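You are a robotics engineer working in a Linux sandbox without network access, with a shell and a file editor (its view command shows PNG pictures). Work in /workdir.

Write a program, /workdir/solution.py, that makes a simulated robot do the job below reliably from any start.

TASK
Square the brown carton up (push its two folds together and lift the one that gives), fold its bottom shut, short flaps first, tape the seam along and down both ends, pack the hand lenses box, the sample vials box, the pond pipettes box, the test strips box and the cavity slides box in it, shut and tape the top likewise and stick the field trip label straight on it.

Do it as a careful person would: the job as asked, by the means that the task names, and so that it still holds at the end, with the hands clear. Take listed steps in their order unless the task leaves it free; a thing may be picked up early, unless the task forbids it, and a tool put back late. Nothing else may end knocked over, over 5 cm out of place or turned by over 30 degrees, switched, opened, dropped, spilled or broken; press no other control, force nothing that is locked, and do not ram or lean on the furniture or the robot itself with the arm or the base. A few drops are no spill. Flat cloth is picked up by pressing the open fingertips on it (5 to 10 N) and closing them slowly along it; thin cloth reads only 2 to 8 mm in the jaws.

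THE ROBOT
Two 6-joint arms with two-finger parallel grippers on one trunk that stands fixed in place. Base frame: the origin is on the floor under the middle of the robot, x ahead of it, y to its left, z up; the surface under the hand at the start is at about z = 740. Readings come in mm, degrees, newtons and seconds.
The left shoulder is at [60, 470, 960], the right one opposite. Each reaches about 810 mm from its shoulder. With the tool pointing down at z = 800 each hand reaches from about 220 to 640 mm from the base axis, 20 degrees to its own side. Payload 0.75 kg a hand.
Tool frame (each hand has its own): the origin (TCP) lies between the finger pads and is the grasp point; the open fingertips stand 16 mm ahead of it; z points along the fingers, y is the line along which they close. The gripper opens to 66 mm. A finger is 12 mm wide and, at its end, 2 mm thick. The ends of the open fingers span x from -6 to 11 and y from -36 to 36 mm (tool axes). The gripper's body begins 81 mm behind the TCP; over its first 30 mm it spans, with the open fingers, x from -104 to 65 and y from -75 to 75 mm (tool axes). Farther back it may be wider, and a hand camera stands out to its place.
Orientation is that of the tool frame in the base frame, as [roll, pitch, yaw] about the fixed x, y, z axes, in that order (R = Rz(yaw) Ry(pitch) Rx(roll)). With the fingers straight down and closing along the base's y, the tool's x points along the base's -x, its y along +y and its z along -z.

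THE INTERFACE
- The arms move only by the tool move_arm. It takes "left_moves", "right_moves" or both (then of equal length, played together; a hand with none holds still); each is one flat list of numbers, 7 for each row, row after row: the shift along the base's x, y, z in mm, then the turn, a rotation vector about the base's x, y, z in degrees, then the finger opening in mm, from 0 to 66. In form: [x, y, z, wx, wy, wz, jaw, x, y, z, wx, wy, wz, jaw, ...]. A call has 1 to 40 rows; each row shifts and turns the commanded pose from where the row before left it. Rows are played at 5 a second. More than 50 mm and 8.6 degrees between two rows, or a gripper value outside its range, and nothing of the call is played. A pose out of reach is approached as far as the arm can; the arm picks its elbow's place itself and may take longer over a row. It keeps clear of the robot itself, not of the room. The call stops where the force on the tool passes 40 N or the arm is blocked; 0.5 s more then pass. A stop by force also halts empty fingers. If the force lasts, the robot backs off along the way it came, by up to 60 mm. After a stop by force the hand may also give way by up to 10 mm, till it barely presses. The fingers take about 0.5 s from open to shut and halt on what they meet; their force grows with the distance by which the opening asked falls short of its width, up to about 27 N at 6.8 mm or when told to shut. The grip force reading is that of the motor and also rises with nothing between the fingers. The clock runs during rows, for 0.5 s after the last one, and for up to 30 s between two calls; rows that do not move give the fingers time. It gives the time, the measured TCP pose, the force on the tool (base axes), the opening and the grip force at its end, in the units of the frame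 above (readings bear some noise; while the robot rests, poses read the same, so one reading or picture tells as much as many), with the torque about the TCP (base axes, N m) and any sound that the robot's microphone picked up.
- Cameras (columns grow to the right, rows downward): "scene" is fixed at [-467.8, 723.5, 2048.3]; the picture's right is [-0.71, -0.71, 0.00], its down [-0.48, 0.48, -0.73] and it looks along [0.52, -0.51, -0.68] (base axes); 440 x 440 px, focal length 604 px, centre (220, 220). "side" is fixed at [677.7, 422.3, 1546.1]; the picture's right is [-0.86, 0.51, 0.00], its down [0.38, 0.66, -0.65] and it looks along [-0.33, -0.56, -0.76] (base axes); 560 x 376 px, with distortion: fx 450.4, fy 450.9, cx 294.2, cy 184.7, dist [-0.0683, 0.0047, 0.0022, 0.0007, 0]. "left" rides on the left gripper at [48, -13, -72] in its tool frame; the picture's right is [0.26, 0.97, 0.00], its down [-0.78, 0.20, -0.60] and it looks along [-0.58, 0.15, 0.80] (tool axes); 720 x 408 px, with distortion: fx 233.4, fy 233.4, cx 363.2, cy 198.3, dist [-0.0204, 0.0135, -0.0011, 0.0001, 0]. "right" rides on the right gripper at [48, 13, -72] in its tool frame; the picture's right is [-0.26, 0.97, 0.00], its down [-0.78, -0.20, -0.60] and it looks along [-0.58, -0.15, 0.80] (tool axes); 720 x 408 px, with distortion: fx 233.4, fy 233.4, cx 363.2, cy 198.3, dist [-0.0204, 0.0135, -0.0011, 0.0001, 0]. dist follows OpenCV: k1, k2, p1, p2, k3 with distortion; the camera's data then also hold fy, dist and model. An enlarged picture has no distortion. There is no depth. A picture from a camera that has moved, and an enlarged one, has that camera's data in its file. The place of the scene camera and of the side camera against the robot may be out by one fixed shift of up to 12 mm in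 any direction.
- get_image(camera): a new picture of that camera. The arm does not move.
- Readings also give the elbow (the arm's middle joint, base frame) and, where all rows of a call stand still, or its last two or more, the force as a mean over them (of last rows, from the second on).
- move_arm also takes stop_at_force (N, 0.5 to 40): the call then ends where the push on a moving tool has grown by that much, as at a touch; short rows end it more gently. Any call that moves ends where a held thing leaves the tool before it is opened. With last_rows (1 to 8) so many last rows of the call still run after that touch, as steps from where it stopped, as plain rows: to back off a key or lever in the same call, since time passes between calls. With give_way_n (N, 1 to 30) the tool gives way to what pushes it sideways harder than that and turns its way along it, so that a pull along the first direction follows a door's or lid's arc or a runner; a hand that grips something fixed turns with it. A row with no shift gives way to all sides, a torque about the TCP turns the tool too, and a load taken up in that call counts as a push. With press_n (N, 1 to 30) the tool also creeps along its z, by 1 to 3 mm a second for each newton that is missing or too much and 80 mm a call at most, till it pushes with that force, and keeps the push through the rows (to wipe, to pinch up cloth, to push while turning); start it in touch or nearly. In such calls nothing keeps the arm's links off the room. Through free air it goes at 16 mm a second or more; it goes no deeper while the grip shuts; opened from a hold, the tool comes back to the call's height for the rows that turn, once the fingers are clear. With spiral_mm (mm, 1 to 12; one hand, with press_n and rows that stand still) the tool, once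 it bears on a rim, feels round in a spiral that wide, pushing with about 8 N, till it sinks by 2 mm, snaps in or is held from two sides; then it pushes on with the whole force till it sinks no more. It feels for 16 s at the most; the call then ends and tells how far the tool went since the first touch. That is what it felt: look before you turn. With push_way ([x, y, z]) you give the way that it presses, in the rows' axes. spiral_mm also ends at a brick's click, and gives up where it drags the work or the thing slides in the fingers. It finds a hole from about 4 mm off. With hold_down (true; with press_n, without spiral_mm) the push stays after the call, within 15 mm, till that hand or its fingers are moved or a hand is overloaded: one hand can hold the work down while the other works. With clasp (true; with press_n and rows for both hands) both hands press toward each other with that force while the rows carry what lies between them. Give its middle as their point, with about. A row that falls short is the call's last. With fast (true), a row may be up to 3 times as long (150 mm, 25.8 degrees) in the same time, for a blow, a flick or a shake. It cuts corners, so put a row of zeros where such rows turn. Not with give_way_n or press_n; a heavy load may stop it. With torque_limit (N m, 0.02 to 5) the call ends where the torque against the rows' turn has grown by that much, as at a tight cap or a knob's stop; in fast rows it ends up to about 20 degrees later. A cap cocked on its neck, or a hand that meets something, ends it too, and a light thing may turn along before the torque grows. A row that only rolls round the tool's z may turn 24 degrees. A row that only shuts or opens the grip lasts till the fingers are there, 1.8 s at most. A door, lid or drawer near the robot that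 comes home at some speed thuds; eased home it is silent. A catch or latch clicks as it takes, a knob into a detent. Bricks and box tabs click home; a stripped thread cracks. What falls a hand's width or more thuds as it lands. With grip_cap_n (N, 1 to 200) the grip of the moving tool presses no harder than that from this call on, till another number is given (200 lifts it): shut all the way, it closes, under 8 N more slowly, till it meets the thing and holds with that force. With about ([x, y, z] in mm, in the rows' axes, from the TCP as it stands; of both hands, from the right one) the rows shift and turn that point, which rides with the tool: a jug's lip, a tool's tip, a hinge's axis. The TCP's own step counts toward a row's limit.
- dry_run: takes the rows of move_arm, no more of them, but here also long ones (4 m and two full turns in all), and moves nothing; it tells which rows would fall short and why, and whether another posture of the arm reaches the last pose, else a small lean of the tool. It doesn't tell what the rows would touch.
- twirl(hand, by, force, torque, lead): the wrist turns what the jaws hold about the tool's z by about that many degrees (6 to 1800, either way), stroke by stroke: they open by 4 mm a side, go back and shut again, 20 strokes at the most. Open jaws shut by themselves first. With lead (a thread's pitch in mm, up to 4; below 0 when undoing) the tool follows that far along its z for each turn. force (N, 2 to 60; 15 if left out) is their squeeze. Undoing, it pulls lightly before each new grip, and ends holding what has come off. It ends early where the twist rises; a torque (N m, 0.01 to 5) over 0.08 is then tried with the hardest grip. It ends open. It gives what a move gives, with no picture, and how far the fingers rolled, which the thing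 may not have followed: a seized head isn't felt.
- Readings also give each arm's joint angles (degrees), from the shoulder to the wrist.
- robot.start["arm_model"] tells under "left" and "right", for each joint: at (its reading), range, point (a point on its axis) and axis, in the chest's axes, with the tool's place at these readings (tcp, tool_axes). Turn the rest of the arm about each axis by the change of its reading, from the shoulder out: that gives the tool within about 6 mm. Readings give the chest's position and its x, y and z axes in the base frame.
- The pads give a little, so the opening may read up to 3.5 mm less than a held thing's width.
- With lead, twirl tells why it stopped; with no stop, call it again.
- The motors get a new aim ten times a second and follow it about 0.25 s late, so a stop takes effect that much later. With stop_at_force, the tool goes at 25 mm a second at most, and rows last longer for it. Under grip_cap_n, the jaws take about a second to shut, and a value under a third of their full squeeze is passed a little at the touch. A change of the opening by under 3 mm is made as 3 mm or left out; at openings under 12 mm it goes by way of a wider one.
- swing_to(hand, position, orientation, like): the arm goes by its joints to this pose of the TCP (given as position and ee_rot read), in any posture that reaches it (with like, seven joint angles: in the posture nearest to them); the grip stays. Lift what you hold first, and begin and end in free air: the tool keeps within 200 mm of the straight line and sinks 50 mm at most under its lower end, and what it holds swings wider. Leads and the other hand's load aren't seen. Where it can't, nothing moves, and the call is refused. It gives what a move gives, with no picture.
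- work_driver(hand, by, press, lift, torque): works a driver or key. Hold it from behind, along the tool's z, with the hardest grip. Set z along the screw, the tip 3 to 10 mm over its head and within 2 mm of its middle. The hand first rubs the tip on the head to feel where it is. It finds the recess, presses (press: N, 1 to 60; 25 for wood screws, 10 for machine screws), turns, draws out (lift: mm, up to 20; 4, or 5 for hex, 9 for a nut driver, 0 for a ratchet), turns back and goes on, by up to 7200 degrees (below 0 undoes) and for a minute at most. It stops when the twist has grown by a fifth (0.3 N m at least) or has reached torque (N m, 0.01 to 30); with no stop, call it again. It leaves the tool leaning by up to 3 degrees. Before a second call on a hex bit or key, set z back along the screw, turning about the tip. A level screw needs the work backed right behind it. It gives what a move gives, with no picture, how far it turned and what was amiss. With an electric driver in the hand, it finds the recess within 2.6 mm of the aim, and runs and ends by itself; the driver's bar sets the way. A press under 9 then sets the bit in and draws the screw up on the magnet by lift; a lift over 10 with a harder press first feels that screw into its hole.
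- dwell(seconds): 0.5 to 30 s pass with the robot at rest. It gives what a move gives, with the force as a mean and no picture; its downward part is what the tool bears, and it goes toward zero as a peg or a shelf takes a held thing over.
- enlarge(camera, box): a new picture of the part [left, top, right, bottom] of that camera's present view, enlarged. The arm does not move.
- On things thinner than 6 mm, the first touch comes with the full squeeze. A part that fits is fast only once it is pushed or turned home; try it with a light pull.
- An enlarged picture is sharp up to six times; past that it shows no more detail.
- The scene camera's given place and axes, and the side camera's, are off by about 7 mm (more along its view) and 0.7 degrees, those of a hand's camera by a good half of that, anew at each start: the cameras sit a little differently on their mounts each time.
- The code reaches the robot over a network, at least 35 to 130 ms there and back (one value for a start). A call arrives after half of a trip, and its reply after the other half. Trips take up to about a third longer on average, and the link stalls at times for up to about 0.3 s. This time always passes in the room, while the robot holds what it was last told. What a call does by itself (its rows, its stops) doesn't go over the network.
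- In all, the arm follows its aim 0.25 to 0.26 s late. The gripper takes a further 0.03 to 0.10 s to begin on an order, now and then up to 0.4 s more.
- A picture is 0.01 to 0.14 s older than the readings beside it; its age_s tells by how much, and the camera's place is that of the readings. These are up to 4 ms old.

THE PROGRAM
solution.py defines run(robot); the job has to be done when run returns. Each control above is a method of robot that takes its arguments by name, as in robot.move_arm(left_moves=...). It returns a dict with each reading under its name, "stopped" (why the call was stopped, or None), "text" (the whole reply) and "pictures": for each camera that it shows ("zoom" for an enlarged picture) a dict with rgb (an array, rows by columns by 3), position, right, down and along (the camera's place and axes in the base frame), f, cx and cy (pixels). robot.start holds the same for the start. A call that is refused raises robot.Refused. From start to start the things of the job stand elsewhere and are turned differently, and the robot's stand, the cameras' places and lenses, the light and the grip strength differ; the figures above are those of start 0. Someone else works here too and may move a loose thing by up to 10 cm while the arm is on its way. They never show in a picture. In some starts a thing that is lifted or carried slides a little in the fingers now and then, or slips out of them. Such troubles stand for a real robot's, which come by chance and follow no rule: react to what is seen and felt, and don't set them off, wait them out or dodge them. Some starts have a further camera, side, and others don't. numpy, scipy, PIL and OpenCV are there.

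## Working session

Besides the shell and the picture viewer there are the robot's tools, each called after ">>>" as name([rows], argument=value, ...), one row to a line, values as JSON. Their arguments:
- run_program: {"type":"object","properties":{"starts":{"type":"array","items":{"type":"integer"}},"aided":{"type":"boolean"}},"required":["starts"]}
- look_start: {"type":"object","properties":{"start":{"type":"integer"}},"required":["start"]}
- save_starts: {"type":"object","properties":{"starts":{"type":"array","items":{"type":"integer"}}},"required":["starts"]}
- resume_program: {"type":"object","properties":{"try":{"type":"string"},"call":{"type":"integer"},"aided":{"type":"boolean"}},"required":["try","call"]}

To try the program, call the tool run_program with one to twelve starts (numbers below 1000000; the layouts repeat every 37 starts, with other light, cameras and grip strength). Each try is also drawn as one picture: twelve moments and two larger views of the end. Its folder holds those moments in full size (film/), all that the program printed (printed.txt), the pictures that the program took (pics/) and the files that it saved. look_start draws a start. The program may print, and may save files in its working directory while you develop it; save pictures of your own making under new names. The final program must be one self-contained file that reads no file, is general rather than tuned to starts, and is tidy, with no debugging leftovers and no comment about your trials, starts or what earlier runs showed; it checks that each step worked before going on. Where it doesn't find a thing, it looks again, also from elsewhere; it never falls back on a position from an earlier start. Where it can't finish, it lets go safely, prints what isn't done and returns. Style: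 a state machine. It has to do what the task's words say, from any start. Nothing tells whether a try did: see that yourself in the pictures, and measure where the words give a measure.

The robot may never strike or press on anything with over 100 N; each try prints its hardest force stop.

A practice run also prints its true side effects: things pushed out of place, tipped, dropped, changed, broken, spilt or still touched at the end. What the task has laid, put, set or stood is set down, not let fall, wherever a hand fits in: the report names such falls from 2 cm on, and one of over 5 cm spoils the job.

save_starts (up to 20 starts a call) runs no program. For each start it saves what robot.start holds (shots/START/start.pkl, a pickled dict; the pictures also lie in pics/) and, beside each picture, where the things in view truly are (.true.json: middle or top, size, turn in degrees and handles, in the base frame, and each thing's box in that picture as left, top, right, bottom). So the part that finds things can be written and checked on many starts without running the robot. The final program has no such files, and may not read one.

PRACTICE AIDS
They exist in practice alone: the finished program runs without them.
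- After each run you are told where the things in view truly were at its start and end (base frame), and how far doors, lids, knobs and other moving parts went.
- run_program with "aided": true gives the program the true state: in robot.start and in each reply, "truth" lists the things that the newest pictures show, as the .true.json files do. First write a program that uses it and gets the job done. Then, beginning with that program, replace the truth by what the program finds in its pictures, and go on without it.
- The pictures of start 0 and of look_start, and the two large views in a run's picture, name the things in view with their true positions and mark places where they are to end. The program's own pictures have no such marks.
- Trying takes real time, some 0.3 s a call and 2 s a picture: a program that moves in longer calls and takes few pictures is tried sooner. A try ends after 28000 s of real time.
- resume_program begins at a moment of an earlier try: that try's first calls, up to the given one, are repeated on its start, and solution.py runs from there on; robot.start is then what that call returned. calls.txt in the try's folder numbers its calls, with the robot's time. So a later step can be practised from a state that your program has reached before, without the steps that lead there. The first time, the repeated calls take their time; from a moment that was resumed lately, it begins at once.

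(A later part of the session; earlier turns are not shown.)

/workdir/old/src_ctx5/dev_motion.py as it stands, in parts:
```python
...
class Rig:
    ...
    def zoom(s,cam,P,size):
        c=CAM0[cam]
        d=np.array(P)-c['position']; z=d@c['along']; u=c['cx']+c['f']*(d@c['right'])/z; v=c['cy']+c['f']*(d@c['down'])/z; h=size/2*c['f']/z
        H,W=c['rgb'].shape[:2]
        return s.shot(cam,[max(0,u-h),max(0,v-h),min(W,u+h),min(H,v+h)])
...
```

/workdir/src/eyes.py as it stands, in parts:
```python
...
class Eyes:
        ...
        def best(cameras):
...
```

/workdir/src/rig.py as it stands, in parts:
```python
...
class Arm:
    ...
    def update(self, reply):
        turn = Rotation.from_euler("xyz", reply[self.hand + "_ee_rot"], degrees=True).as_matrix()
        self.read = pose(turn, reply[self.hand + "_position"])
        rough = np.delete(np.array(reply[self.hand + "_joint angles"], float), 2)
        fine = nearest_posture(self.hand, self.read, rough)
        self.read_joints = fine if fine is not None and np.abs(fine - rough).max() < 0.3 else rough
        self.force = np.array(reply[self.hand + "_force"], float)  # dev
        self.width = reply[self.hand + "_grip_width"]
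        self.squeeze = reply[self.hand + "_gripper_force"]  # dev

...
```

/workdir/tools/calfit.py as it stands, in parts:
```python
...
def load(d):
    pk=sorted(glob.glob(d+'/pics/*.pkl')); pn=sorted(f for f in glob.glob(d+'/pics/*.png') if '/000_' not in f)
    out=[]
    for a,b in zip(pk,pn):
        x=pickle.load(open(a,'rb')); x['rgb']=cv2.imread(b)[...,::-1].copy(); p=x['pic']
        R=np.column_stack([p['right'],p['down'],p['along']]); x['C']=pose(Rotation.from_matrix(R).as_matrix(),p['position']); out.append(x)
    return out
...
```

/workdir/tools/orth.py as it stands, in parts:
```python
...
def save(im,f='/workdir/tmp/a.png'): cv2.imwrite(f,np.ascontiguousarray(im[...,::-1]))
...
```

View /workdir/tmp/b.png

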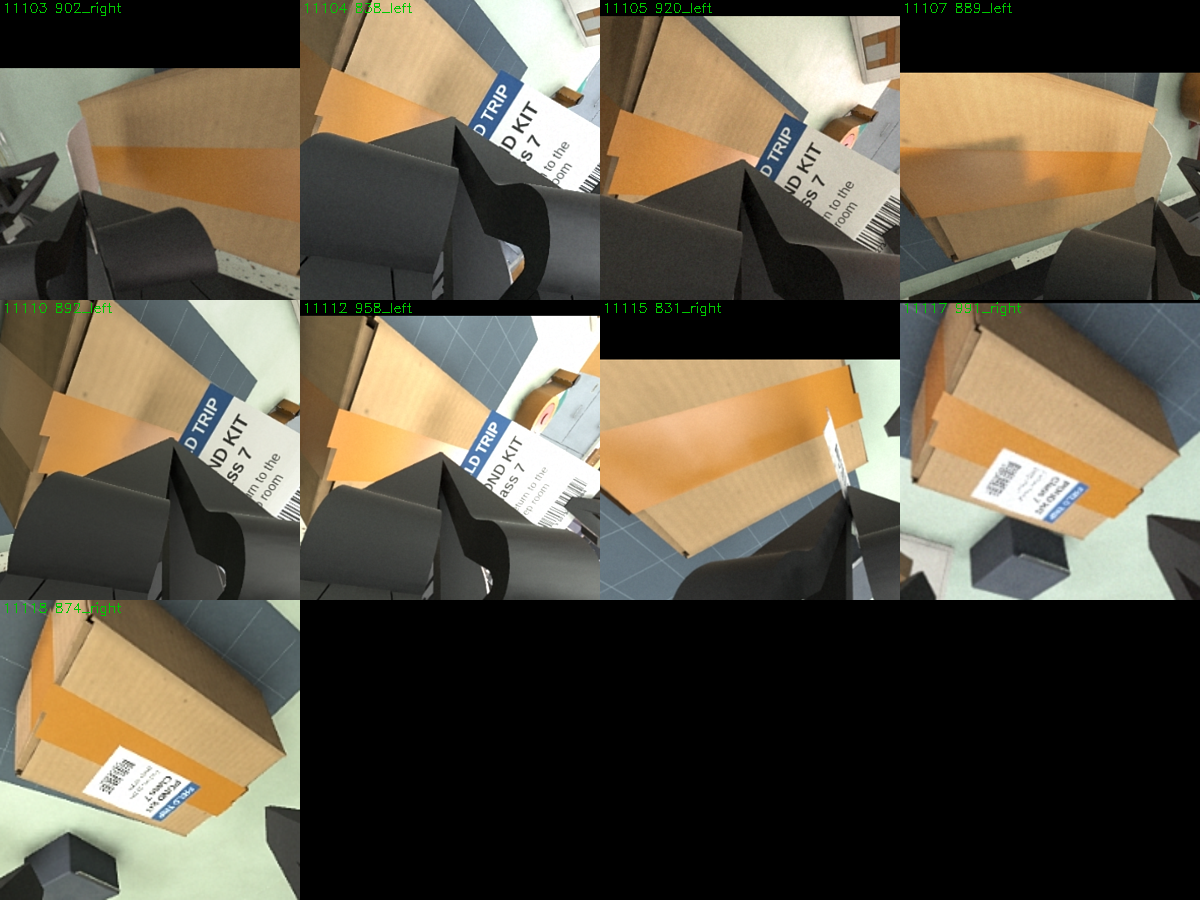

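View /workdir/runs/171_start11112/film.png

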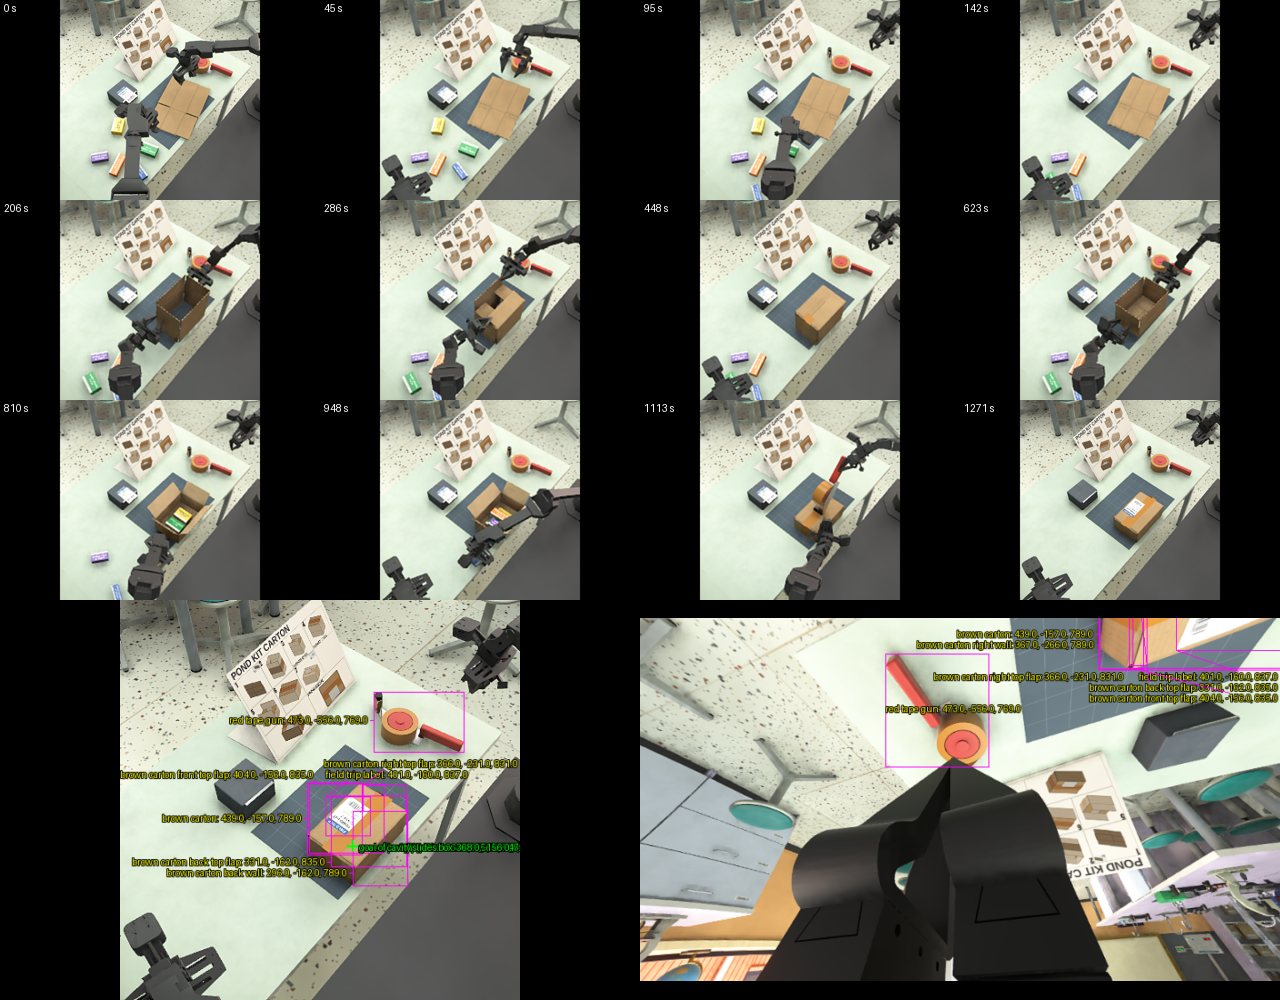

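```bash
cd /workdir; cat > tools/labels.py <<'E'
# labels.py RUNGLOB : last fixed-camera picture of the labelled carton -> tmp/b.png
import sys,glob,json,numpy as np,cv2
from PIL import Image
ims=[]
for run in sorted(glob.glob('/workdir/runs/'+sys.argv[1]),key=lambda r:int(r.split('start')[-1])):
    fs=sorted(glob.glob(run+'/pics/*zoom.json'),key=lambda f:int(f.split('/')[-1].split('_')[0]))[-6:]; best=None
    for f in fs:
        d=json.load(open(f)); d=d['camera'] if isinstance(d.get('camera'),dict) else d
        v=np.array([365,-152,820])-d['position']; z=v@d['along']; im=Image.open(f[:-4]+'png'); u=np.array([v@d['right'],v@d['down']])/z*d['f']+(d['cx'],d['cy'])
        if z>0 and (np.abs(u/np.array(im.size)-.5)<.25).all(): best=f
    if best is None: print('none',run); continue
    im=np.array(Image.open(best[:-4]+'png').convert('RGB').resize((280,280))); cv2.putText(im,run.split('start')[-1]+' '+best.split('/')[-1][:-5],(2,12),0,.45,(0,200,0)); ims.append(im)
while len(ims)%4: ims.append(ims[0]*0)
Image.fromarray(np.vstack([np.hstack(ims[i:i+4]) for i in range(0,len(ims),4)])).save('/workdir/tmp/b.png')
E
python3 tools/labels.py '171_*'
```

```text
(no output)
```

View /workdir/tmp/b.png

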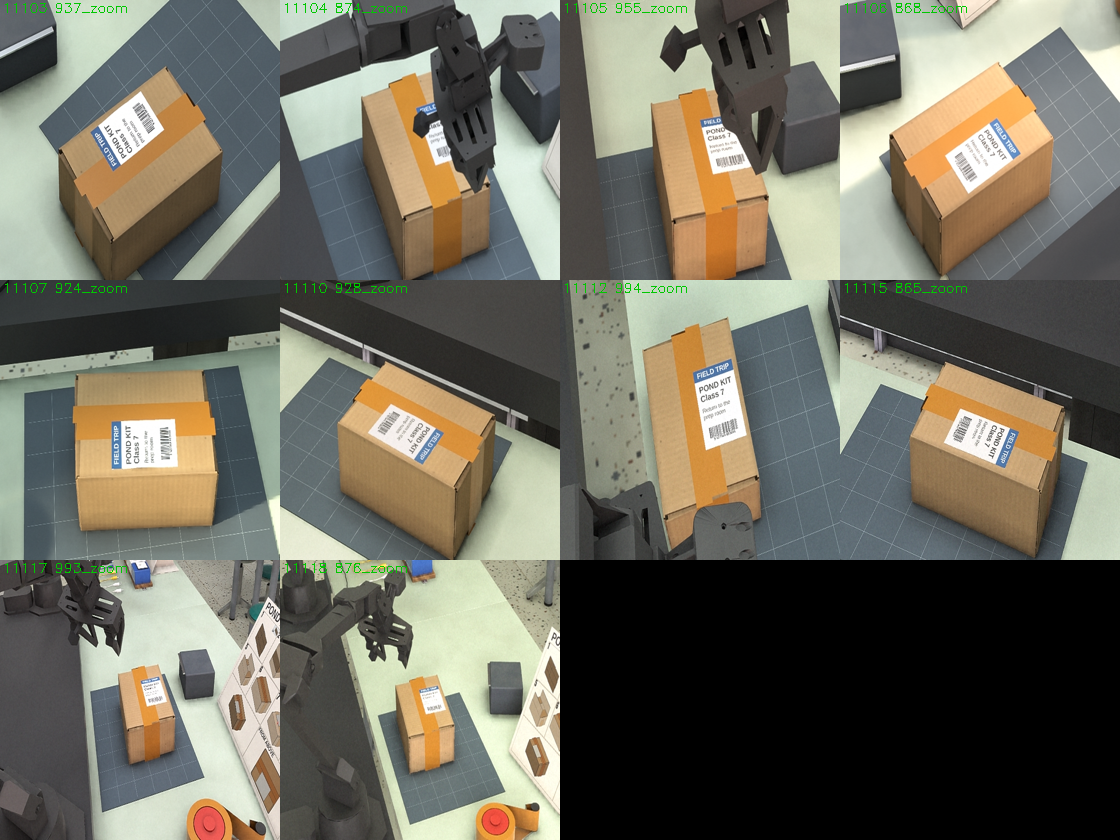

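>>> run_program(starts=[185130,225763,266686,307535,348310,388567,466638,544413,622040,736815,814516,929143])

```text
start 185130: the program ran to its end; ended at 1109 s after 780 calls; force stops 0; side effects: none; picture: runs/172_start185130/film.png
truly, at the start (base frame, mm): brown carton middle [332.0, -103.0, 743.0], turned -108.0 degrees; hand lenses box middle [250.0, 277.0, 756.0], turned 117.0 degrees; brown carton inside top [294.0, -91.0, 815.0], turned -108.0 degrees; sample vials box middle [545.0, 250.0, 757.0], turned -128.0 degrees; pond pipettes box middle [590.0, 98.0, 754.0], turned -54.0 degrees; test strips box middle [400.0, 270.0, 753.0], turned -83.0 degrees; cavity slides box middle [350.0, 138.0, 751.0], turned -76.0 degrees; field trip label middle [548.0, -58.0, 815.0], turned -90.0 degrees; brown carton left wall middle [342.0, -70.0, 750.0], turned to 2.0 degrees (shut 90.0, open 0.0); brown carton left top flap middle [416.0, -94.0, 750.0], turned to 0.0 degrees (shut 90.0, open 0.0); brown carton left bottom flap middle [269.0, -46.0, 750.0], turned to 0.0 degrees (shut 90.0, open 0.0); brown carton front top flap middle [409.0, -128.0, 743.0], turned to 0.0 degrees (shut 90.0, open 0.0); brown carton front bottom flap middle [254.0, -78.0, 743.0], turned to 0.0 degrees (shut 90.0, open 0.0); brown carton back wall middle [289.0, -237.0, 752.0], turned to 178.0 degrees (shut 90.0, open 0.0); brown carton back top flap middle [366.0, -261.0, 752.0], turned to 0.0 degrees (shut 90.0, open 0.0); brown carton back bottom flap middle [212.0, -212.0, 752.0], turned to 0.0 degrees (shut 90.0, open 0.0)
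truly, at the end (base frame, mm): brown carton middle [439.0, -150.0, 789.0], turned -92.0 degrees; hand lenses box middle [365.0, -110.0, 765.0], turned 178.0 degrees; brown carton inside top [367.0, -148.0, 749.0], turned -92.0 degrees; sample vials box middle [363.0, -184.0, 765.0], turned 179.0 degrees; pond pipettes box middle [360.0, -149.0, 794.0], turned 178.0 degrees; test strips box middle [355.0, -99.0, 794.0], turned 179.0 degrees; cavity slides box middle [346.0, -201.0, 794.0], turned 178.0 degrees; field trip label middle [397.0, -155.0, 837.0], turned -2.0 degrees; red tape gun middle [396.0, -499.0, 769.0], turned 12.0 degrees; brown carton right top flap middle [363.0, -222.0, 831.0], turned to 90.0 degrees (shut 90.0, open 0.0); brown carton right wall middle [363.0, -258.0, 789.0], turned to 87.2 degrees (shut 90.0, open 0.0); brown carton back top flap middle [330.0, -153.0, 834.0], turned to 90.2 degrees (shut 90.0, open 0.0); brown carton front top flap middle [403.0, -149.0, 834.0], turned to 90.3 degrees (shut 90.0, open 0.0); brown carton back wall middle [295.0, -152.0, 789.0], turned to 92.8 degrees (shut 90.0, open 0.0)
truly, parts that move: brown carton left wall turns from 90 (shut) to 0 (open) degrees: 2 at the start, 2 to 135 on the way, 87.2 at the end; brown carton left top flap turns from 90 (shut) to 0 (open) degrees: 0 at the start, -63.8 to 108.4 on the way, 90 at the end; brown carton left bottom flap turns from 90 (shut) to 0 (open) degrees: 0 at the start, 0 to 107.7 on the way, 89.7 at the end; brown carton front top flap turns from 90 (shut) to 0 (open) degrees: 0 at the start, -102.8 to 90.4 on the way, 90.3 at the end; brown carton front bottom flap turns from 90 (shut) to 0 (open) degrees: 0 at the start, -4.5 to 90.4 on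 the way, 90 at the end; brown carton back wall turns from 90 (shut) to 0 (open) degrees: 178 at the start, 45 to 178 on the way, 92.8 at the end; brown carton back top flap turns from 90 (shut) to 0 (open) degrees: 0 at the start, -67.1 to 90.3 on the way, 90.2 at the end; brown carton back bottom flap turns from 90 (shut) to 0 (open) degrees: 0 at the start, -10.6 to 90.3 on the way, 90 at the end
The job is done.

start 225763: the program ran to its end; ended at 1121 s after 806 calls; force stops 0; side effects: none; picture: runs/172_start225763/film.png
truly, at the start (base frame, mm): brown carton middle [383.0, -91.0, 743.0], turned -94.0 degrees; hand lenses box middle [419.0, 115.0, 756.0], turned -27.0 degrees; brown carton inside top [344.0, -88.0, 815.0], turned -94.0 degrees; sample vials box middle [284.0, 110.0, 757.0], turned 142.0 degrees; pond pipettes box middle [609.0, 206.0, 754.0], turned 116.0 degrees; test strips box middle [268.0, 257.0, 753.0], turned -134.0 degrees; cavity slides box middle [398.0, 295.0, 751.0], turned 132.0 degrees; field trip label middle [593.0, -46.0, 815.0], turned -93.0 degrees; brown carton left wall middle [386.0, -55.0, 750.0], turned to 2.0 degrees (shut 90.0, open 0.0); brown carton front top flap middle [464.0, -96.0, 743.0], turned to 0.0 degrees (shut 90.0, open 0.0); brown carton back wall middle [373.0, -230.0, 752.0], turned to 178.0 degrees (shut 90.0, open 0.0); brown carton left top flap middle [463.0, -61.0, 750.0], turned to 0.0 degrees (shut 90.0, open 0.0); brown carton back top flap middle [455.0, -236.0, 752.0], turned to 0.0 degrees (shut 90.0, open 0.0); brown carton front bottom flap middle [302.0, -85.0, 743.0], turned to 0.0 degrees (shut 90.0, open 0.0); brown carton left bottom flap middle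 [309.0, -50.0, 750.0], turned to 0.0 degrees (shut 90.0, open 0.0); brown carton back bottom flap middle [292.0, -224.0, 752.0], turned to 0.0 degrees (shut 90.0, open 0.0)
truly, at the end (base frame, mm): brown carton middle [437.0, -155.0, 789.0], turned -94.0 degrees; hand lenses box middle [369.0, -114.0, 765.0], turned 176.0 degrees; brown carton inside top [365.0, -150.0, 749.0], turned -94.0 degrees; sample vials box middle [361.0, -184.0, 765.0], turned 176.0 degrees; pond pipettes box middle [359.0, -149.0, 796.0], turned 173.0 degrees; test strips box middle [353.0, -100.0, 794.0], turned 177.0 degrees; cavity slides box middle [341.0, -203.0, 794.0], turned 176.0 degrees; field trip label middle [396.0, -155.0, 836.0], turned -5.0 degrees; red tape gun middle [391.0, -506.0, 769.0], turned 28.0 degrees; brown carton right top flap middle [358.0, -224.0, 831.0], turned to 89.9 degrees (shut 90.0, open 0.0); brown carton right wall middle [357.0, -260.0, 789.0], turned to 87.2 degrees (shut 90.0, open 0.0); brown carton back top flap middle [329.0, -154.0, 834.0], turned to 90.2 degrees (shut 90.0, open 0.0); brown carton front top flap middle [401.0, -153.0, 834.0], turned to 90.2 degrees (shut 90.0, open 0.0); brown carton back wall middle [293.0, -151.0, 789.0], turned to 92.8 degrees (shut 90.0, open 0.0)
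truly, parts that move: brown carton left wall turns from 90 (shut) to 0 (open) degrees: 2 at the start, 2 to 135 on the way, 87.2 at the end; brown carton front top flap turns from 90 (shut) to 0 (open) degrees: 0 at the start, -98.1 to 90.3 on the way, 90.2 at the end; brown carton back wall turns from 90 (shut) to 0 (open) degrees: 178 at the start, 45 to 178 on the way, 92.8 at the end; brown carton left top flap turns from 90 (shut) to 0 (open) degrees: 0 at the start, -56.8 to 109.4 on the way, 89.9 at the end; brown carton back top flap turns from 90 (shut) to 0 (open) degrees: 0 at the start, -76.1 to 90.3 on the way, 90.2 at the end; brown carton front bottom flap turns from 90 (shut) to 0 (open) degrees: 0 at the start, -1.5 to 90.4 on the way, 90 at the end; brown carton left bottom flap turns from 90 (shut) to 0 (open) degrees: 0 at the start, -2.1 to 104.4 on the way, 89.7 at the end; brown carton back bottom flap turns from 90 (shut) to 0 (open) degrees: 0 at the start, -7.5 to 90.3 on the way, 90 at the end
The job is done.

start 266686: the program ran to its end; ended at 1170 s after 836 calls; force stops 0; side effects: none; picture: runs/172_start266686/film.png
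truly, at the start (base frame, mm): brown carton middle [409.0, -204.0, 743.0], turned -85.0 degrees; hand lenses box middle [248.0, 51.0, 756.0], turned 75.0 degrees; brown carton inside top [370.0, -208.0, 815.0], turned -85.0 degrees; sample vials box middle [558.0, 86.0, 757.0], turned -179.0 degrees; pond pipettes box middle [286.0, 198.0, 754.0], turned -9.0 degrees; test strips box middle [409.0, 63.0, 753.0], turned 86.0 degrees; cavity slides box middle [341.0, 77.0, 751.0], turned -108.0 degrees; field trip label middle [615.0, -77.0, 815.0], turned -103.0 degrees; brown carton left wall middle [406.0, -169.0, 750.0], turned to 2.0 degrees (shut 90.0, open 0.0); brown carton left bottom flap middle [329.0, -176.0, 750.0], turned to 0.0 degrees (shut 90.0, open 0.0); brown carton front bottom flap middle [328.0, -211.0, 743.0], turned to 0.0 degrees (shut 90.0, open 0.0); brown carton back wall middle [421.0, -343.0, 752.0], turned to 178.0 degrees (shut 90.0, open 0.0); brown carton back bottom flap middle [340.0, -351.0, 752.0], turned to 0.0 degrees (shut 90.0, open 0.0); brown carton left top flap middle [483.0, -162.0, 750.0], turned to 0.0 degrees (shut 90.0, open 0.0); brown carton front top flap middle [490.0, -197.0, 743.0], turned to 0.0 degrees (shut 90.0, open 0.0); brown carton right wall middle [424.0, -379.0, 746.0], turned to 2.0 degrees (shut 90.0, open 0.0)
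truly, at the end (base frame, mm): brown carton middle [436.0, -157.0, 789.0], turned -91.0 degrees; hand lenses box middle [361.0, -117.0, 765.0], turned -1.0 degrees; brown carton inside top [364.0, -156.0, 749.0], turned -91.0 degrees; sample vials box middle [362.0, -188.0, 765.0], turned 179.0 degrees; pond pipettes box middle [358.0, -154.0, 796.0], turned 179.0 degrees; test strips box middle [349.0, -104.0, 794.0], turned 179.0 degrees; cavity slides box middle [346.0, -210.0, 794.0], turned 178.0 degrees; field trip label middle [395.0, -157.0, 837.0], turned -1.0 degrees; red tape gun middle [360.0, -608.0, 769.0], turned 6.0 degrees; brown carton right top flap middle [362.0, -228.0, 831.0], turned to 89.8 degrees (shut 90.0, open 0.0); brown carton right wall middle [361.0, -264.0, 789.0], turned to 88.8 degrees (shut 90.0, open 0.0); brown carton back top flap middle [328.0, -158.0, 834.0], turned to 90.2 degrees (shut 90.0, open 0.0); brown carton front top flap middle [400.0, -157.0, 835.0], turned to 90.1 degrees (shut 90.0, open 0.0); brown carton back wall middle [292.0, -157.0, 789.0], turned to 91.2 degrees (shut 90.0, open 0.0); carton leaflet middle [681.0, -494.0, 873.0], turned -81.0 degrees
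truly, parts that move: brown carton left wall turns from 90 (shut) to 0 (open) degrees: 2 at the start, 2 to 135 on the way, 88.8 at the end; brown carton left bottom flap turns from 90 (shut) to 0 (open) degrees: 0 at the start, 0 to 102.8 on the way, 89.7 at the end; brown carton front bottom flap turns from 90 (shut) to 0 (open) degrees: 0 at the start, -4.3 to 90.4 on the way, 90 at the end; brown carton back wall turns from 90 (shut) to 0 (open) degrees: 178 at the start, 45 to 178 on the way, 91.2 at the end; brown carton back bottom flap turns from 90 (shut) to 0 (open) degrees: 0 at the start, -7.5 to 90.1 on the way, 90 at the end; brown carton left top flap turns from 90 (shut) to 0 (open) degrees: 0 at the start, -57.5 to 109 on the way, 89.8 at the end; brown carton front top flap turns from 90 (shut) to 0 (open) degrees: 0 at the start, -97.8 to 90.1 on the way, 90.1 at the end; brown carton right wall turns from 90 (shut) to 0 (open) degrees: 2 at the start, 2 to 135 on the way, 88.8 at the end
The job is done.

start 307535: the program ran to its end; ended at 1290 s after 938 calls; force stops 0; side effects: none; picture: runs/172_start307535/film.png
truly, at the start (base frame, mm): brown carton middle [382.0, -246.0, 743.0], turned -94.0 degrees; hand lenses box middle [283.0, 63.0, 756.0], turned 154.0 degrees; brown carton inside top [342.0, -244.0, 815.0], turned -94.0 degrees; sample vials box middle [558.0, -19.0, 757.0], turned 58.0 degrees; pond pipettes box middle [432.0, 147.0, 754.0], turned 123.0 degrees; test strips box middle [289.0, -74.0, 754.0], turned -157.0 degrees; cavity slides box middle [406.0, -23.0, 751.0], turned -62.0 degrees; field trip label middle [664.0, -135.0, 815.0], turned -104.0 degrees; brown carton left wall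 middle [384.0, -211.0, 750.0], turned to 2.0 degrees (shut 90.0, open 0.0); brown carton back wall middle [373.0, -386.0, 752.0], turned to 178.0 degrees (shut 90.0, open 0.0); brown carton front top flap middle [463.0, -251.0, 743.0], turned to 0.0 degrees (shut 90.0, open 0.0); brown carton left top flap middle [461.0, -216.0, 750.0], turned to 0.0 degrees (shut 90.0, open 0.0); brown carton back top flap middle [454.0, -391.0, 752.0], turned to 0.0 degrees (shut 90.0, open 0.0); brown carton front bottom flap middle [301.0, -241.0, 743.0], turned to 0.0 degrees (shut 90.0, open 0.0); brown carton left bottom flap middle [307.0, -206.0, 750.0], turned to 0.0 degrees (shut 90.0, open 0.0); brown carton back bottom flap middle [292.0, -381.0, 752.0], turned to 0.0 degrees (shut 90.0, open 0.0)
truly, at the end (base frame, mm): brown carton middle [443.0, -165.0, 789.0], turned -95.0 degrees; hand lenses box middle [378.0, -120.0, 765.0], turned 174.0 degrees; brown carton inside top [372.0, -158.0, 749.0], turned -95.0 degrees; sample vials box middle [373.0, -196.0, 765.0], turned 175.0 degrees; pond pipettes box middle [373.0, -160.0, 793.0], turned 175.0 degrees; test strips box middle [363.0, -107.0, 794.0], turned 174.0 degrees; cavity slides box middle [355.0, -214.0, 794.0], turned 175.0 degrees; field trip label middle [404.0, -163.0, 837.0], turned -5.0 degrees; brown carton right top flap middle [364.0, -232.0, 831.0], turned to 90.0 degrees (shut 90.0, open 0.0); brown carton right wall middle [362.0, -268.0, 789.0], turned to 87.3 degrees (shut 90.0, open 0.0); red tape gun middle [481.0, -653.0, 769.0], turned 6.0 degrees; brown carton back top flap middle [335.0, -162.0, 834.0], turned to 90.2 degrees (shut 90.0, open 0.0); brown carton front top flap middle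 [408.0, -162.0, 834.0], turned to 90.3 degrees (shut 90.0, open 0.0); brown carton back wall middle [300.0, -159.0, 789.0], turned to 92.7 degrees (shut 90.0, open 0.0)
truly, parts that move: brown carton left wall turns from 90 (shut) to 0 (open) degrees: 2 at the start, 2 to 135 on the way, 87.3 at the end; brown carton back wall turns from 90 (shut) to 0 (open) degrees: 178 at the start, 45 to 178 on the way, 92.7 at the end; brown carton front top flap turns from 90 (shut) to 0 (open) degrees: 0 at the start, -103.9 to 90.4 on the way, 90.3 at the end; brown carton left top flap turns from 90 (shut) to 0 (open) degrees: 0 at the start, -61.7 to 109.1 on the way, 90 at the end; brown carton back top flap turns from 90 (shut) to 0 (open) degrees: 0 at the start, -74.2 to 90.3 on the way, 90.2 at the end; brown carton front bottom flap turns from 90 (shut) to 0 (open) degrees: 0 at the start, -5.7 to 90.3 on the way, 90 at the end; brown carton left bottom flap turns from 90 (shut) to 0 (open) degrees: 0 at the start, -2.1 to 104.3 on the way, 89.7 at the end; brown carton back bottom flap turns from 90 (shut) to 0 (open) degrees: 0 at the start, -10 to 90.3 on the way, 90 at the end
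clear_site: a move fell short: stopped in row 5 (left hand): the held thing left the tool; the commanded pose is now the measured one
clear_site: a move fell short: stopped in row 6 (left hand): the held thing left the tool; the commanded pose is now the measured one
The job is done.

start 348310: the program ran to its end; ended at 1304 s after 957 calls; force stops 1, the hardest at 40 N; side effects: none; picture: runs/172_start348310/film.png
truly, at the start (base frame, mm): brown carton middle [332.0, -196.0, 743.0], turned -52.0 degrees; hand lenses box middle [455.0, 38.0, 756.0], turned 78.0 degrees; brown carton inside top [300.0, -220.0, 815.0], turned -52.0 degrees; sample vials box middle [361.0, 205.0, 757.0], turned -68.0 degrees; pond pipettes box middle [376.0, 27.0, 754.0], turned 94.0 degrees; test strips box middle [531.0, 145.0, 753.0], turned 57.0 degrees; cavity slides box middle [238.0, 67.0, 751.0], turned 136.0 degrees; field trip label middle [630.0, -75.0, 815.0], turned -76.0 degrees; brown carton back wall middle [418.0, -306.0, 752.0], turned to 178.0 degrees (shut 90.0, open 0.0); brown carton back top flap middle [482.0, -256.0, 752.0], turned to 0.0 degrees (shut 90.0, open 0.0); brown carton back bottom flap middle [353.0, -356.0, 752.0], turned to 0.0 degrees (shut 90.0, open 0.0); carton leaflet middle [705.0, -388.0, 873.0], turned -80.0 degrees; red tape gun middle [383.0, -589.0, 769.0], turned 11.0 degrees; brown carton front top flap middle [396.0, -146.0, 743.0], turned to 0.0 degrees (shut 90.0, open 0.0); brown carton front bottom flap middle [267.0, -246.0, 743.0], turned to 0.0 degrees (shut 90.0, open 0.0); brown carton left wall middle [310.0, -168.0, 750.0], turned to 2.0 degrees (shut 90.0, open 0.0)
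truly, at the end (base frame, mm): brown carton middle [439.0, -169.0, 789.0], turned -98.0 degrees; hand lenses box middle [372.0, -123.0, 765.0], turned 172.0 degrees; sample vials box middle [361.0, -192.0, 765.0], turned 173.0 degrees; pond pipettes box middle [363.0, -158.0, 795.0], turned 172.0 degrees; test strips box middle [357.0, -108.0, 794.0], turned 172.0 degrees; cavity slides box middle [344.0, -206.0, 794.0], turned 172.0 degrees; field trip label middle [401.0, -163.0, 837.0], turned -8.0 degrees; red tape gun middle [385.0, -590.0, 769.0], turned 14.0 degrees; brown carton right top flap middle [356.0, -232.0, 831.0], turned to 89.8 degrees (shut 90.0, open 0.0); brown carton right wall middle [352.0, -268.0, 789.0], turned to 87.2 degrees (shut 90.0, open 0.0); brown carton back top flap middle [332.0, -160.0, 834.0], turned to 90.1 degrees (shut 90.0, open 0.0); brown carton front top flap middle [404.0, -164.0, 834.0], turned to 90.2 degrees (shut 90.0, open 0.0); brown carton right bottom flap middle [356.0, -232.0, 747.0], turned to 89.7 degrees (shut 90.0, open 0.0); brown carton back wall middle [296.0, -155.0, 789.0], turned to 92.8 degrees (shut 90.0, open 0.0)
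truly, parts that move: brown carton back wall turns from 90 (shut) to 0 (open) degrees: 178 at the start, 45 to 178 on the way, 92.8 at the end; brown carton back top flap turns from 90 (shut) to 0 (open) degrees: 0 at the start, -78.9 to 90.4 on the way, 90.1 at the end; brown carton back bottom flap turns from 90 (shut) to 0 (open) degrees: 0 at the start, -10.6 to 90 on the way, 90 at the end; brown carton front top flap turns from 90 (shut) to 0 (open) degrees: 0 at the start, -107.6 to 90.2 on the way, 90.2 at the end; brown carton front bottom flap turns from 90 (shut) to 0 (open) degrees: 0 at the start, -4.6 to 90.4 on the way, 90 at the end; brown carton left wall turns from 90 (shut) to 0 (open) degrees: 2 at the start, 2 to 135 on the way, 87.2 at the end; brown carton left top flap turns from 90 (shut) to 0 (open) degrees: 0 at the start, -59.2 to 108.5 on the way, 89.8 at the end; brown carton left bottom flap turns from 90 (shut) to 0 (open) degrees: 0 at the start, -1.2 to 107.8 on the way, 89.7 at the end
clear_site: the cavity slides box is not in the jaws
open_carton: a move fell short: stopped in row 6 (right hand): the force on the tool passed its limit at 40 N (the readings are from after the stop); the commanded pose is now the measured one
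The job is done.

start 388567: the program ran to its end; ended at 1186 s after 833 calls; force stops 0; side effects: none; picture: runs/172_start388567/film.png
truly, at the start (base frame, mm): brown carton middle [357.0, -175.0, 743.0], turned -87.0 degrees; hand lenses box middle [272.0, 85.0, 756.0], turned -9.0 degrees; brown carton inside top [318.0, -177.0, 815.0], turned -87.0 degrees; sample vials box middle [627.0, 66.0, 757.0], turned 126.0 degrees; pond pipettes box middle [300.0, 239.0, 754.0], turned -38.0 degrees; test strips box middle [539.0, 254.0, 753.0], turned -17.0 degrees; cavity slides box middle [485.0, 101.0, 751.0], turned 116.0 degrees; field trip label middle [625.0, -70.0, 815.0], turned -111.0 degrees; brown carton left wall middle [355.0, -140.0, 750.0], turned to 2.0 degrees (shut 90.0, open 0.0); brown carton left top flap middle [433.0, -135.0, 750.0], turned to 0.0 degrees (shut 90.0, open 0.0); brown carton front top flap middle [439.0, -170.0, 743.0], turned to 0.0 degrees (shut 90.0, open 0.0); brown carton left bottom flap middle [278.0, -144.0, 750.0], turned to 0.0 degrees (shut 90.0, open 0.0); brown carton front bottom flap middle [276.0, -179.0, 743.0], turned to 0.0 degrees (shut 90.0, open 0.0); brown carton back wall middle [365.0, -314.0, 752.0], turned to 178.0 degrees (shut 90.0, open 0.0); brown carton back top flap middle [446.0, -310.0, 752.0], turned to 0.0 degrees (shut 90.0, open 0.0); brown carton back bottom flap middle [284.0, -319.0, 752.0], turned to 0.0 degrees (shut 90.0, open 0.0)
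truly, at the end (base frame, mm): brown carton middle [442.0, -145.0, 789.0], turned -92.0 degrees; hand lenses box middle [381.0, -115.0, 764.0], turned 177.0 degrees; brown carton inside top [370.0, -143.0, 749.0], turned -92.0 degrees; sample vials box middle [377.0, -181.0, 765.0], turned 178.0 degrees; pond pipettes box middle [373.0, -146.0, 795.0], turned 178.0 degrees; test strips box middle [362.0, -104.0, 794.0], turned -2.0 degrees; cavity slides box middle [356.0, -202.0, 794.0], turned 178.0 degrees; field trip label middle [338.0, -143.0, 837.0], turned 179.0 degrees; red tape gun middle [458.0, -531.0, 769.0], turned 13.0 degrees; brown carton right top flap middle [366.0, -217.0, 831.0], turned to 90.0 degrees (shut 90.0, open 0.0); brown carton right wall middle [366.0, -253.0, 789.0], turned to 87.2 degrees (shut 90.0, open 0.0); brown carton back top flap middle [334.0, -148.0, 834.0], turned to 90.3 degrees (shut 90.0, open 0.0); brown carton front top flap middle [406.0, -144.0, 834.0], turned to 90.2 degrees (shut 90.0, open 0.0); brown carton right bottom flap middle [366.0, -217.0, 747.0], turned to 89.7 degrees (shut 90.0, open 0.0)
truly, parts that move: brown carton left wall turns from 90 (shut) to 0 (open) degrees: 2 at the start, 2 to 135 on the way, 87.2 at the end; brown carton left top flap turns from 90 (shut) to 0 (open) degrees: 0 at the start, -60 to 109 on the way, 90 at the end; brown carton front top flap turns from 90 (shut) to 0 (open) degrees: 0 at the start, -95.7 to 90.3 on the way, 90.2 at the end; brown carton left bottom flap turns from 90 (shut) to 0 (open) degrees: 0 at the start, -2.8 to 103 on the way, 89.7 at the end; brown carton front bottom flap turns from 90 (shut) to 0 (open) degrees: 0 at the start, -7.4 to 90.4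 on the way, 90 at the end; brown carton back wall turns from 90 (shut) to 0 (open) degrees: 178 at the start, 45 to 178 on the way, 92.8 at the end; brown carton back top flap turns from 90 (shut) to 0 (open) degrees: 0 at the start, -74.3 to 90.3 on the way, 90.3 at the end; brown carton back bottom flap turns from 90 (shut) to 0 (open) degrees: 0 at the start, -8 to 90.2 on the way, 90 at the end
The job is done.

start 466638: the program ran to its end; ended at 1154 s after 830 calls; force stops 1, the hardest at 49 N; side effects: none; picture: runs/172_start466638/film.png
truly, at the start (base frame, mm): brown carton middle [430.0, -120.0, 743.0], turned -86.0 degrees; hand lenses box middle [326.0, 172.0, 756.0], turned -122.0 degrees; brown carton inside top [390.0, -122.0, 815.0], turned -86.0 degrees; sample vials box middle [479.0, 251.0, 757.0], turned -94.0 degrees; pond pipettes box middle [341.0, 304.0, 754.0], turned -179.0 degrees; test strips box middle [494.0, 135.0, 753.0], turned 140.0 degrees; cavity slides box middle [640.0, 184.0, 751.0], turned -126.0 degrees; field trip label middle [609.0, -54.0, 815.0], turned -87.0 degrees; brown carton front bottom flap middle [349.0, -125.0, 743.0], turned to 0.0 degrees (shut 90.0, open 0.0); brown carton left bottom flap middle [350.0, -89.0, 750.0], turned to 0.0 degrees (shut 90.0, open 0.0); brown carton left wall middle [428.0, -85.0, 750.0], turned to 2.0 degrees (shut 90.0, open 0.0); brown carton back bottom flap middle [358.0, -264.0, 752.0], turned to 0.0 degrees (shut 90.0, open 0.0); brown carton back wall middle [439.0, -259.0, 752.0], turned to 178.0 degrees (shut 90.0, open 0.0); brown carton front top flap middle [511.0, -114.0, 743.0], turned to 0.0 degrees (shut 90.0, open 0.0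); brown carton left top flap middle [505.0, -80.0, 750.0], turned to 0.0 degrees (shut 90.0, open 0.0); brown carton back top flap middle [520.0, -254.0, 752.0], turned to 0.0 degrees (shut 90.0, open 0.0)
truly, at the end (base frame, mm): brown carton middle [459.0, -150.0, 789.0], turned -93.0 degrees; hand lenses box middle [386.0, -105.0, 765.0], turned 177.0 degrees; brown carton inside top [387.0, -147.0, 749.0], turned -93.0 degrees; sample vials box middle [388.0, -178.0, 765.0], turned 178.0 degrees; pond pipettes box middle [379.0, -146.0, 793.0], turned 177.0 degrees; test strips box middle [378.0, -97.0, 794.0], turned 177.0 degrees; cavity slides box middle [366.0, -188.0, 794.0], turned 177.0 degrees; field trip label middle [418.0, -148.0, 837.0], turned -3.0 degrees; red tape gun middle [475.0, -461.0, 769.0], turned 11.0 degrees; brown carton right top flap middle [382.0, -221.0, 831.0], turned to 89.9 degrees (shut 90.0, open 0.0); brown carton right wall middle [382.0, -257.0, 789.0], turned to 87.3 degrees (shut 90.0, open 0.0); brown carton back top flap middle [351.0, -151.0, 834.0], turned to 90.2 degrees (shut 90.0, open 0.0); brown carton front top flap middle [423.0, -149.0, 834.0], turned to 90.3 degrees (shut 90.0, open 0.0); brown carton back wall middle [315.0, -150.0, 789.0], turned to 92.7 degrees (shut 90.0, open 0.0)
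truly, parts that move: brown carton front bottom flap turns from 90 (shut) to 0 (open) degrees: 0 at the start, -2.3 to 90.4 on the way, 90 at the end; brown carton left bottom flap turns from 90 (shut) to 0 (open) degrees: 0 at the start, 0 to 107.7 on the way, 89.7 at the end; brown carton left wall turns from 90 (shut) to 0 (open) degrees: 2 at the start, 2 to 135 on the way, 87.3 at the end; brown carton back bottom flap turns from 90 (shut) to 0 (open) degrees: 0 at the start, -10.5 to 90 on the way, 90 at the end; brown carton back wall turns from 90 (shut) to 0 (open) degrees: 178 at the start, 45 to 178 on the way, 92.7 at the end; brown carton front top flap turns from 90 (shut) to 0 (open) degrees: 0 at the start, -101.8 to 90.3 on the way, 90.3 at the end; brown carton left top flap turns from 90 (shut) to 0 (open) degrees: 0 at the start, -60.3 to 108.6 on the way, 89.9 at the end; brown carton back top flap turns from 90 (shut) to 0 (open) degrees: 0 at the start, -77.3 to 90.3 on the way, 90.2 at the end
fetch_label: a move fell short: stopped in row 2 (right hand): the force on the tool passed its limit at 49 N (the readings are from after the stop); the commanded pose is now the measured one
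The job is done.

start 544413: the program ran to its end; ended at 1188 s after 853 calls; force stops 0; side effects: none; picture: runs/172_start544413/film.png
truly, at the start (base frame, mm): brown carton middle [376.0, -95.0, 743.0], turned -59.0 degrees; hand lenses box middle [438.0, 313.0, 756.0], turned 64.0 degrees; brown carton inside top [342.0, -115.0, 815.0], turned -59.0 degrees; sample vials box middle [420.0, 135.0, 757.0], turned -168.0 degrees; pond pipettes box middle [271.0, 125.0, 754.0], turned -38.0 degrees; test strips box middle [357.0, 277.0, 753.0], turned -86.0 degrees; cavity slides box middle [561.0, 144.0, 751.0], turned 52.0 degrees; field trip label middle [566.0, -59.0, 815.0], turned -87.0 degrees; brown carton left bottom flap middle [292.0, -104.0, 750.0], turned to 0.0 degrees (shut 90.0, open 0.0); brown carton front bottom flap middle [306.0, -136.0, 743.0], turned to 0.0 degrees (shut 90.0, open 0.0); brown carton left wall middle [358.0, -64.0, 750.0], turned to 2.0 degrees (shut 90.0, open 0.0); brown carton back bottom flap middle [377.0, -256.0, 752.0], turned to 0.0 degrees (shut 90.0, open 0.0); brown carton back wall middle [447.0, -215.0, 752.0], turned to 178.0 degrees (shut 90.0, open 0.0); brown carton left top flap middle [425.0, -25.0, 750.0], turned to 0.0 degrees (shut 90.0, open 0.0); brown carton front top flap middle [446.0, -53.0, 743.0], turned to 0.0 degrees (shut 90.0, open 0.0); brown carton right bottom flap middle [398.0, -285.0, 746.0], turned to -0.0 degrees (shut 90.0, open 0.0)
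truly, at the end (base frame, mm): brown carton middle [434.0, -149.0, 789.0], turned -91.0 degrees; brown carton inside top [363.0, -148.0, 749.0], turned -91.0 degrees; sample vials box middle [362.0, -186.0, 765.0], turned -179.0 degrees; pond pipettes box middle [358.0, -152.0, 796.0], turned 179.0 degrees; test strips box middle [347.0, -96.0, 794.0], turned 178.0 degrees; cavity slides box middle [348.0, -204.0, 794.0], turned 179.0 degrees; field trip label middle [395.0, -149.0, 837.0], turned 0.0 degrees; red tape gun middle [433.0, -468.0, 769.0], turned 9.0 degrees; brown carton right top flap middle [360.0, -221.0, 831.0], turned to 89.9 degrees (shut 90.0, open 0.0); brown carton right wall middle [360.0, -257.0, 789.0], turned to 87.7 degrees (shut 90.0, open 0.0); brown carton back top flap middle [326.0, -152.0, 834.0], turned to 90.2 degrees (shut 90.0, open 0.0); brown carton front top flap middle [399.0, -148.0, 834.0], turned to 90.2 degrees (shut 90.0, open 0.0); brown carton back wall middle [291.0, -152.0, 789.0], turned to 92.3 degrees (shut 90.0, open 0.0)
truly, parts that move: brown carton left bottom flap turns from 90 (shut) to 0 (open) degrees: 0 at the start, -1.8 to 106.8 on the way, 89.7 at the end; brown carton front bottom flap turns from 90 (shut) to 0 (open) degrees: 0 at the start, -3.9 to 90.4 on the way, 90 at the end; brown carton left wall turns from 90 (shut) to 0 (open) degrees: 2 at the start, 2 to 135 on the way, 87.7 at the end; brown carton back bottom flap turns from 90 (shut) to 0 (open) degrees: 0 at the start, -10.2 to 90 on the way, 90 at the end; brown carton back wall turns from 90 (shut) to 0 (open) degrees: 178 at the start, 45 to 178 on the way, 92.3 at the end; brown carton left top flap turns from 90 (shut) to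 0 (open) degrees: 0 at the start, -60.6 to 107.6 on the way, 89.9 at the end; brown carton front top flap turns from 90 (shut) to 0 (open) degrees: 0 at the start, -97.9 to 90.2 on the way, 90.2 at the end; brown carton right bottom flap turns from 90 (shut) to 0 (open) degrees: -0 at the start, -0 to 113.3 on the way, 89.7 at the end
pack_boxes: the sample vials box is not in the jaws
The job is done.

start 622040: the program ran to its end; ended at 1225 s after 819 calls; force stops 0; side effects: none; picture: runs/172_start622040/film.png
truly, at the start (base frame, mm): brown carton middle [395.0, -158.0, 743.0], turned -77.0 degrees; hand lenses box middle [290.0, 63.0, 756.0], turned 178.0 degrees; brown carton inside top [356.0, -167.0, 815.0], turned -77.0 degrees; sample vials box middle [530.0, 49.0, 757.0], turned -171.0 degrees; pond pipettes box middle [323.0, 217.0, 754.0], turned -66.0 degrees; test strips box middle [223.0, 159.0, 753.0], turned 71.0 degrees; cavity slides box middle [428.0, 19.0, 752.0], turned -70.0 degrees; field trip label middle [602.0, -99.0, 815.0], turned -92.0 degrees; brown carton back wall middle [425.0, -295.0, 752.0], turned to 178.0 degrees (shut 90.0, open 0.0); brown carton back bottom flap middle [346.0, -312.0, 752.0], turned to 0.0 degrees (shut 90.0, open 0.0); brown carton back top flap middle [505.0, -277.0, 752.0], turned to 0.0 degrees (shut 90.0, open 0.0); brown carton front bottom flap middle [315.0, -176.0, 743.0], turned to 0.0 degrees (shut 90.0, open 0.0); brown carton left wall middle [387.0, -124.0, 750.0], turned to 2.0 degrees (shut 90.0, open 0.0); brown carton left bottom flap middle [311.0, -141.0, 750.0], turned to 0.0 degrees (shut 90.0, open 0.0); brown carton front top flap middle [474.0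, -140.0, 743.0], turned to 0.0 degrees (shut 90.0, open 0.0); brown carton left top flap middle [463.0, -107.0, 750.0], turned to 0.0 degrees (shut 90.0, open 0.0)
truly, at the end (base frame, mm): brown carton middle [433.0, -158.0, 789.0], turned -92.0 degrees; hand lenses box middle [362.0, -116.0, 765.0], turned 176.0 degrees; brown carton inside top [361.0, -155.0, 749.0], turned -92.0 degrees; sample vials box middle [363.0, -182.0, 764.0], turned -1.0 degrees; pond pipettes box middle [358.0, -152.0, 794.0], turned 179.0 degrees; test strips box middle [350.0, -101.0, 794.0], turned -2.0 degrees; cavity slides box middle [346.0, -200.0, 794.0], turned 177.0 degrees; field trip label middle [392.0, -157.0, 837.0], turned -2.0 degrees; red tape gun middle [440.0, -559.0, 769.0], turned 4.0 degrees; brown carton right top flap middle [357.0, -228.0, 831.0], turned to 89.7 degrees (shut 90.0, open 0.0); brown carton right wall middle [357.0, -264.0, 789.0], turned to 88.1 degrees (shut 90.0, open 0.0); brown carton back top flap middle [325.0, -158.0, 835.0], turned to 90.1 degrees (shut 90.0, open 0.0); brown carton front top flap middle [397.0, -157.0, 835.0], turned to 89.7 degrees (shut 90.0, open 0.0); brown carton back wall middle [289.0, -156.0, 789.0], turned to 91.9 degrees (shut 90.0, open 0.0)
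truly, parts that move: brown carton back wall turns from 90 (shut) to 0 (open) degrees: 178 at the start, 45 to 178 on the way, 91.9 at the end; brown carton back bottom flap turns from 90 (shut) to 0 (open) degrees: 0 at the start, -6.7 to 90 on the way, 90 at the end; brown carton back top flap turns from 90 (shut) to 0 (open) degrees: 0 at the start, -54.8 to 90.3 on the way, 90.1 at the end; brown carton front bottom flap turns from 90 (shut) to 0 (open) degrees: 0 at the start, -3.1 to 90.4 on the way, 90 at the end; brown carton left wall turns from 90 (shut) to 0 (open) degrees: 2 at the start, 2 to 135 on the way, 88.1 at the end; brown carton left bottom flap turns from 90 (shut) to 0 (open) degrees: 0 at the start, 0 to 103.7 on the way, 89.7 at the end; brown carton front top flap turns from 90 (shut) to 0 (open) degrees: 0 at the start, -95.2 to 89.7 on the way, 89.7 at the end; brown carton left top flap turns from 90 (shut) to 0 (open) degrees: 0 at the start, -53.1 to 109.2 on the way, 89.7 at the end
The job is done.

start 736815: the program ran to its end; ended at 1306 s after 895 calls; force stops 0; side effects: none; picture: runs/172_start736815/film.png
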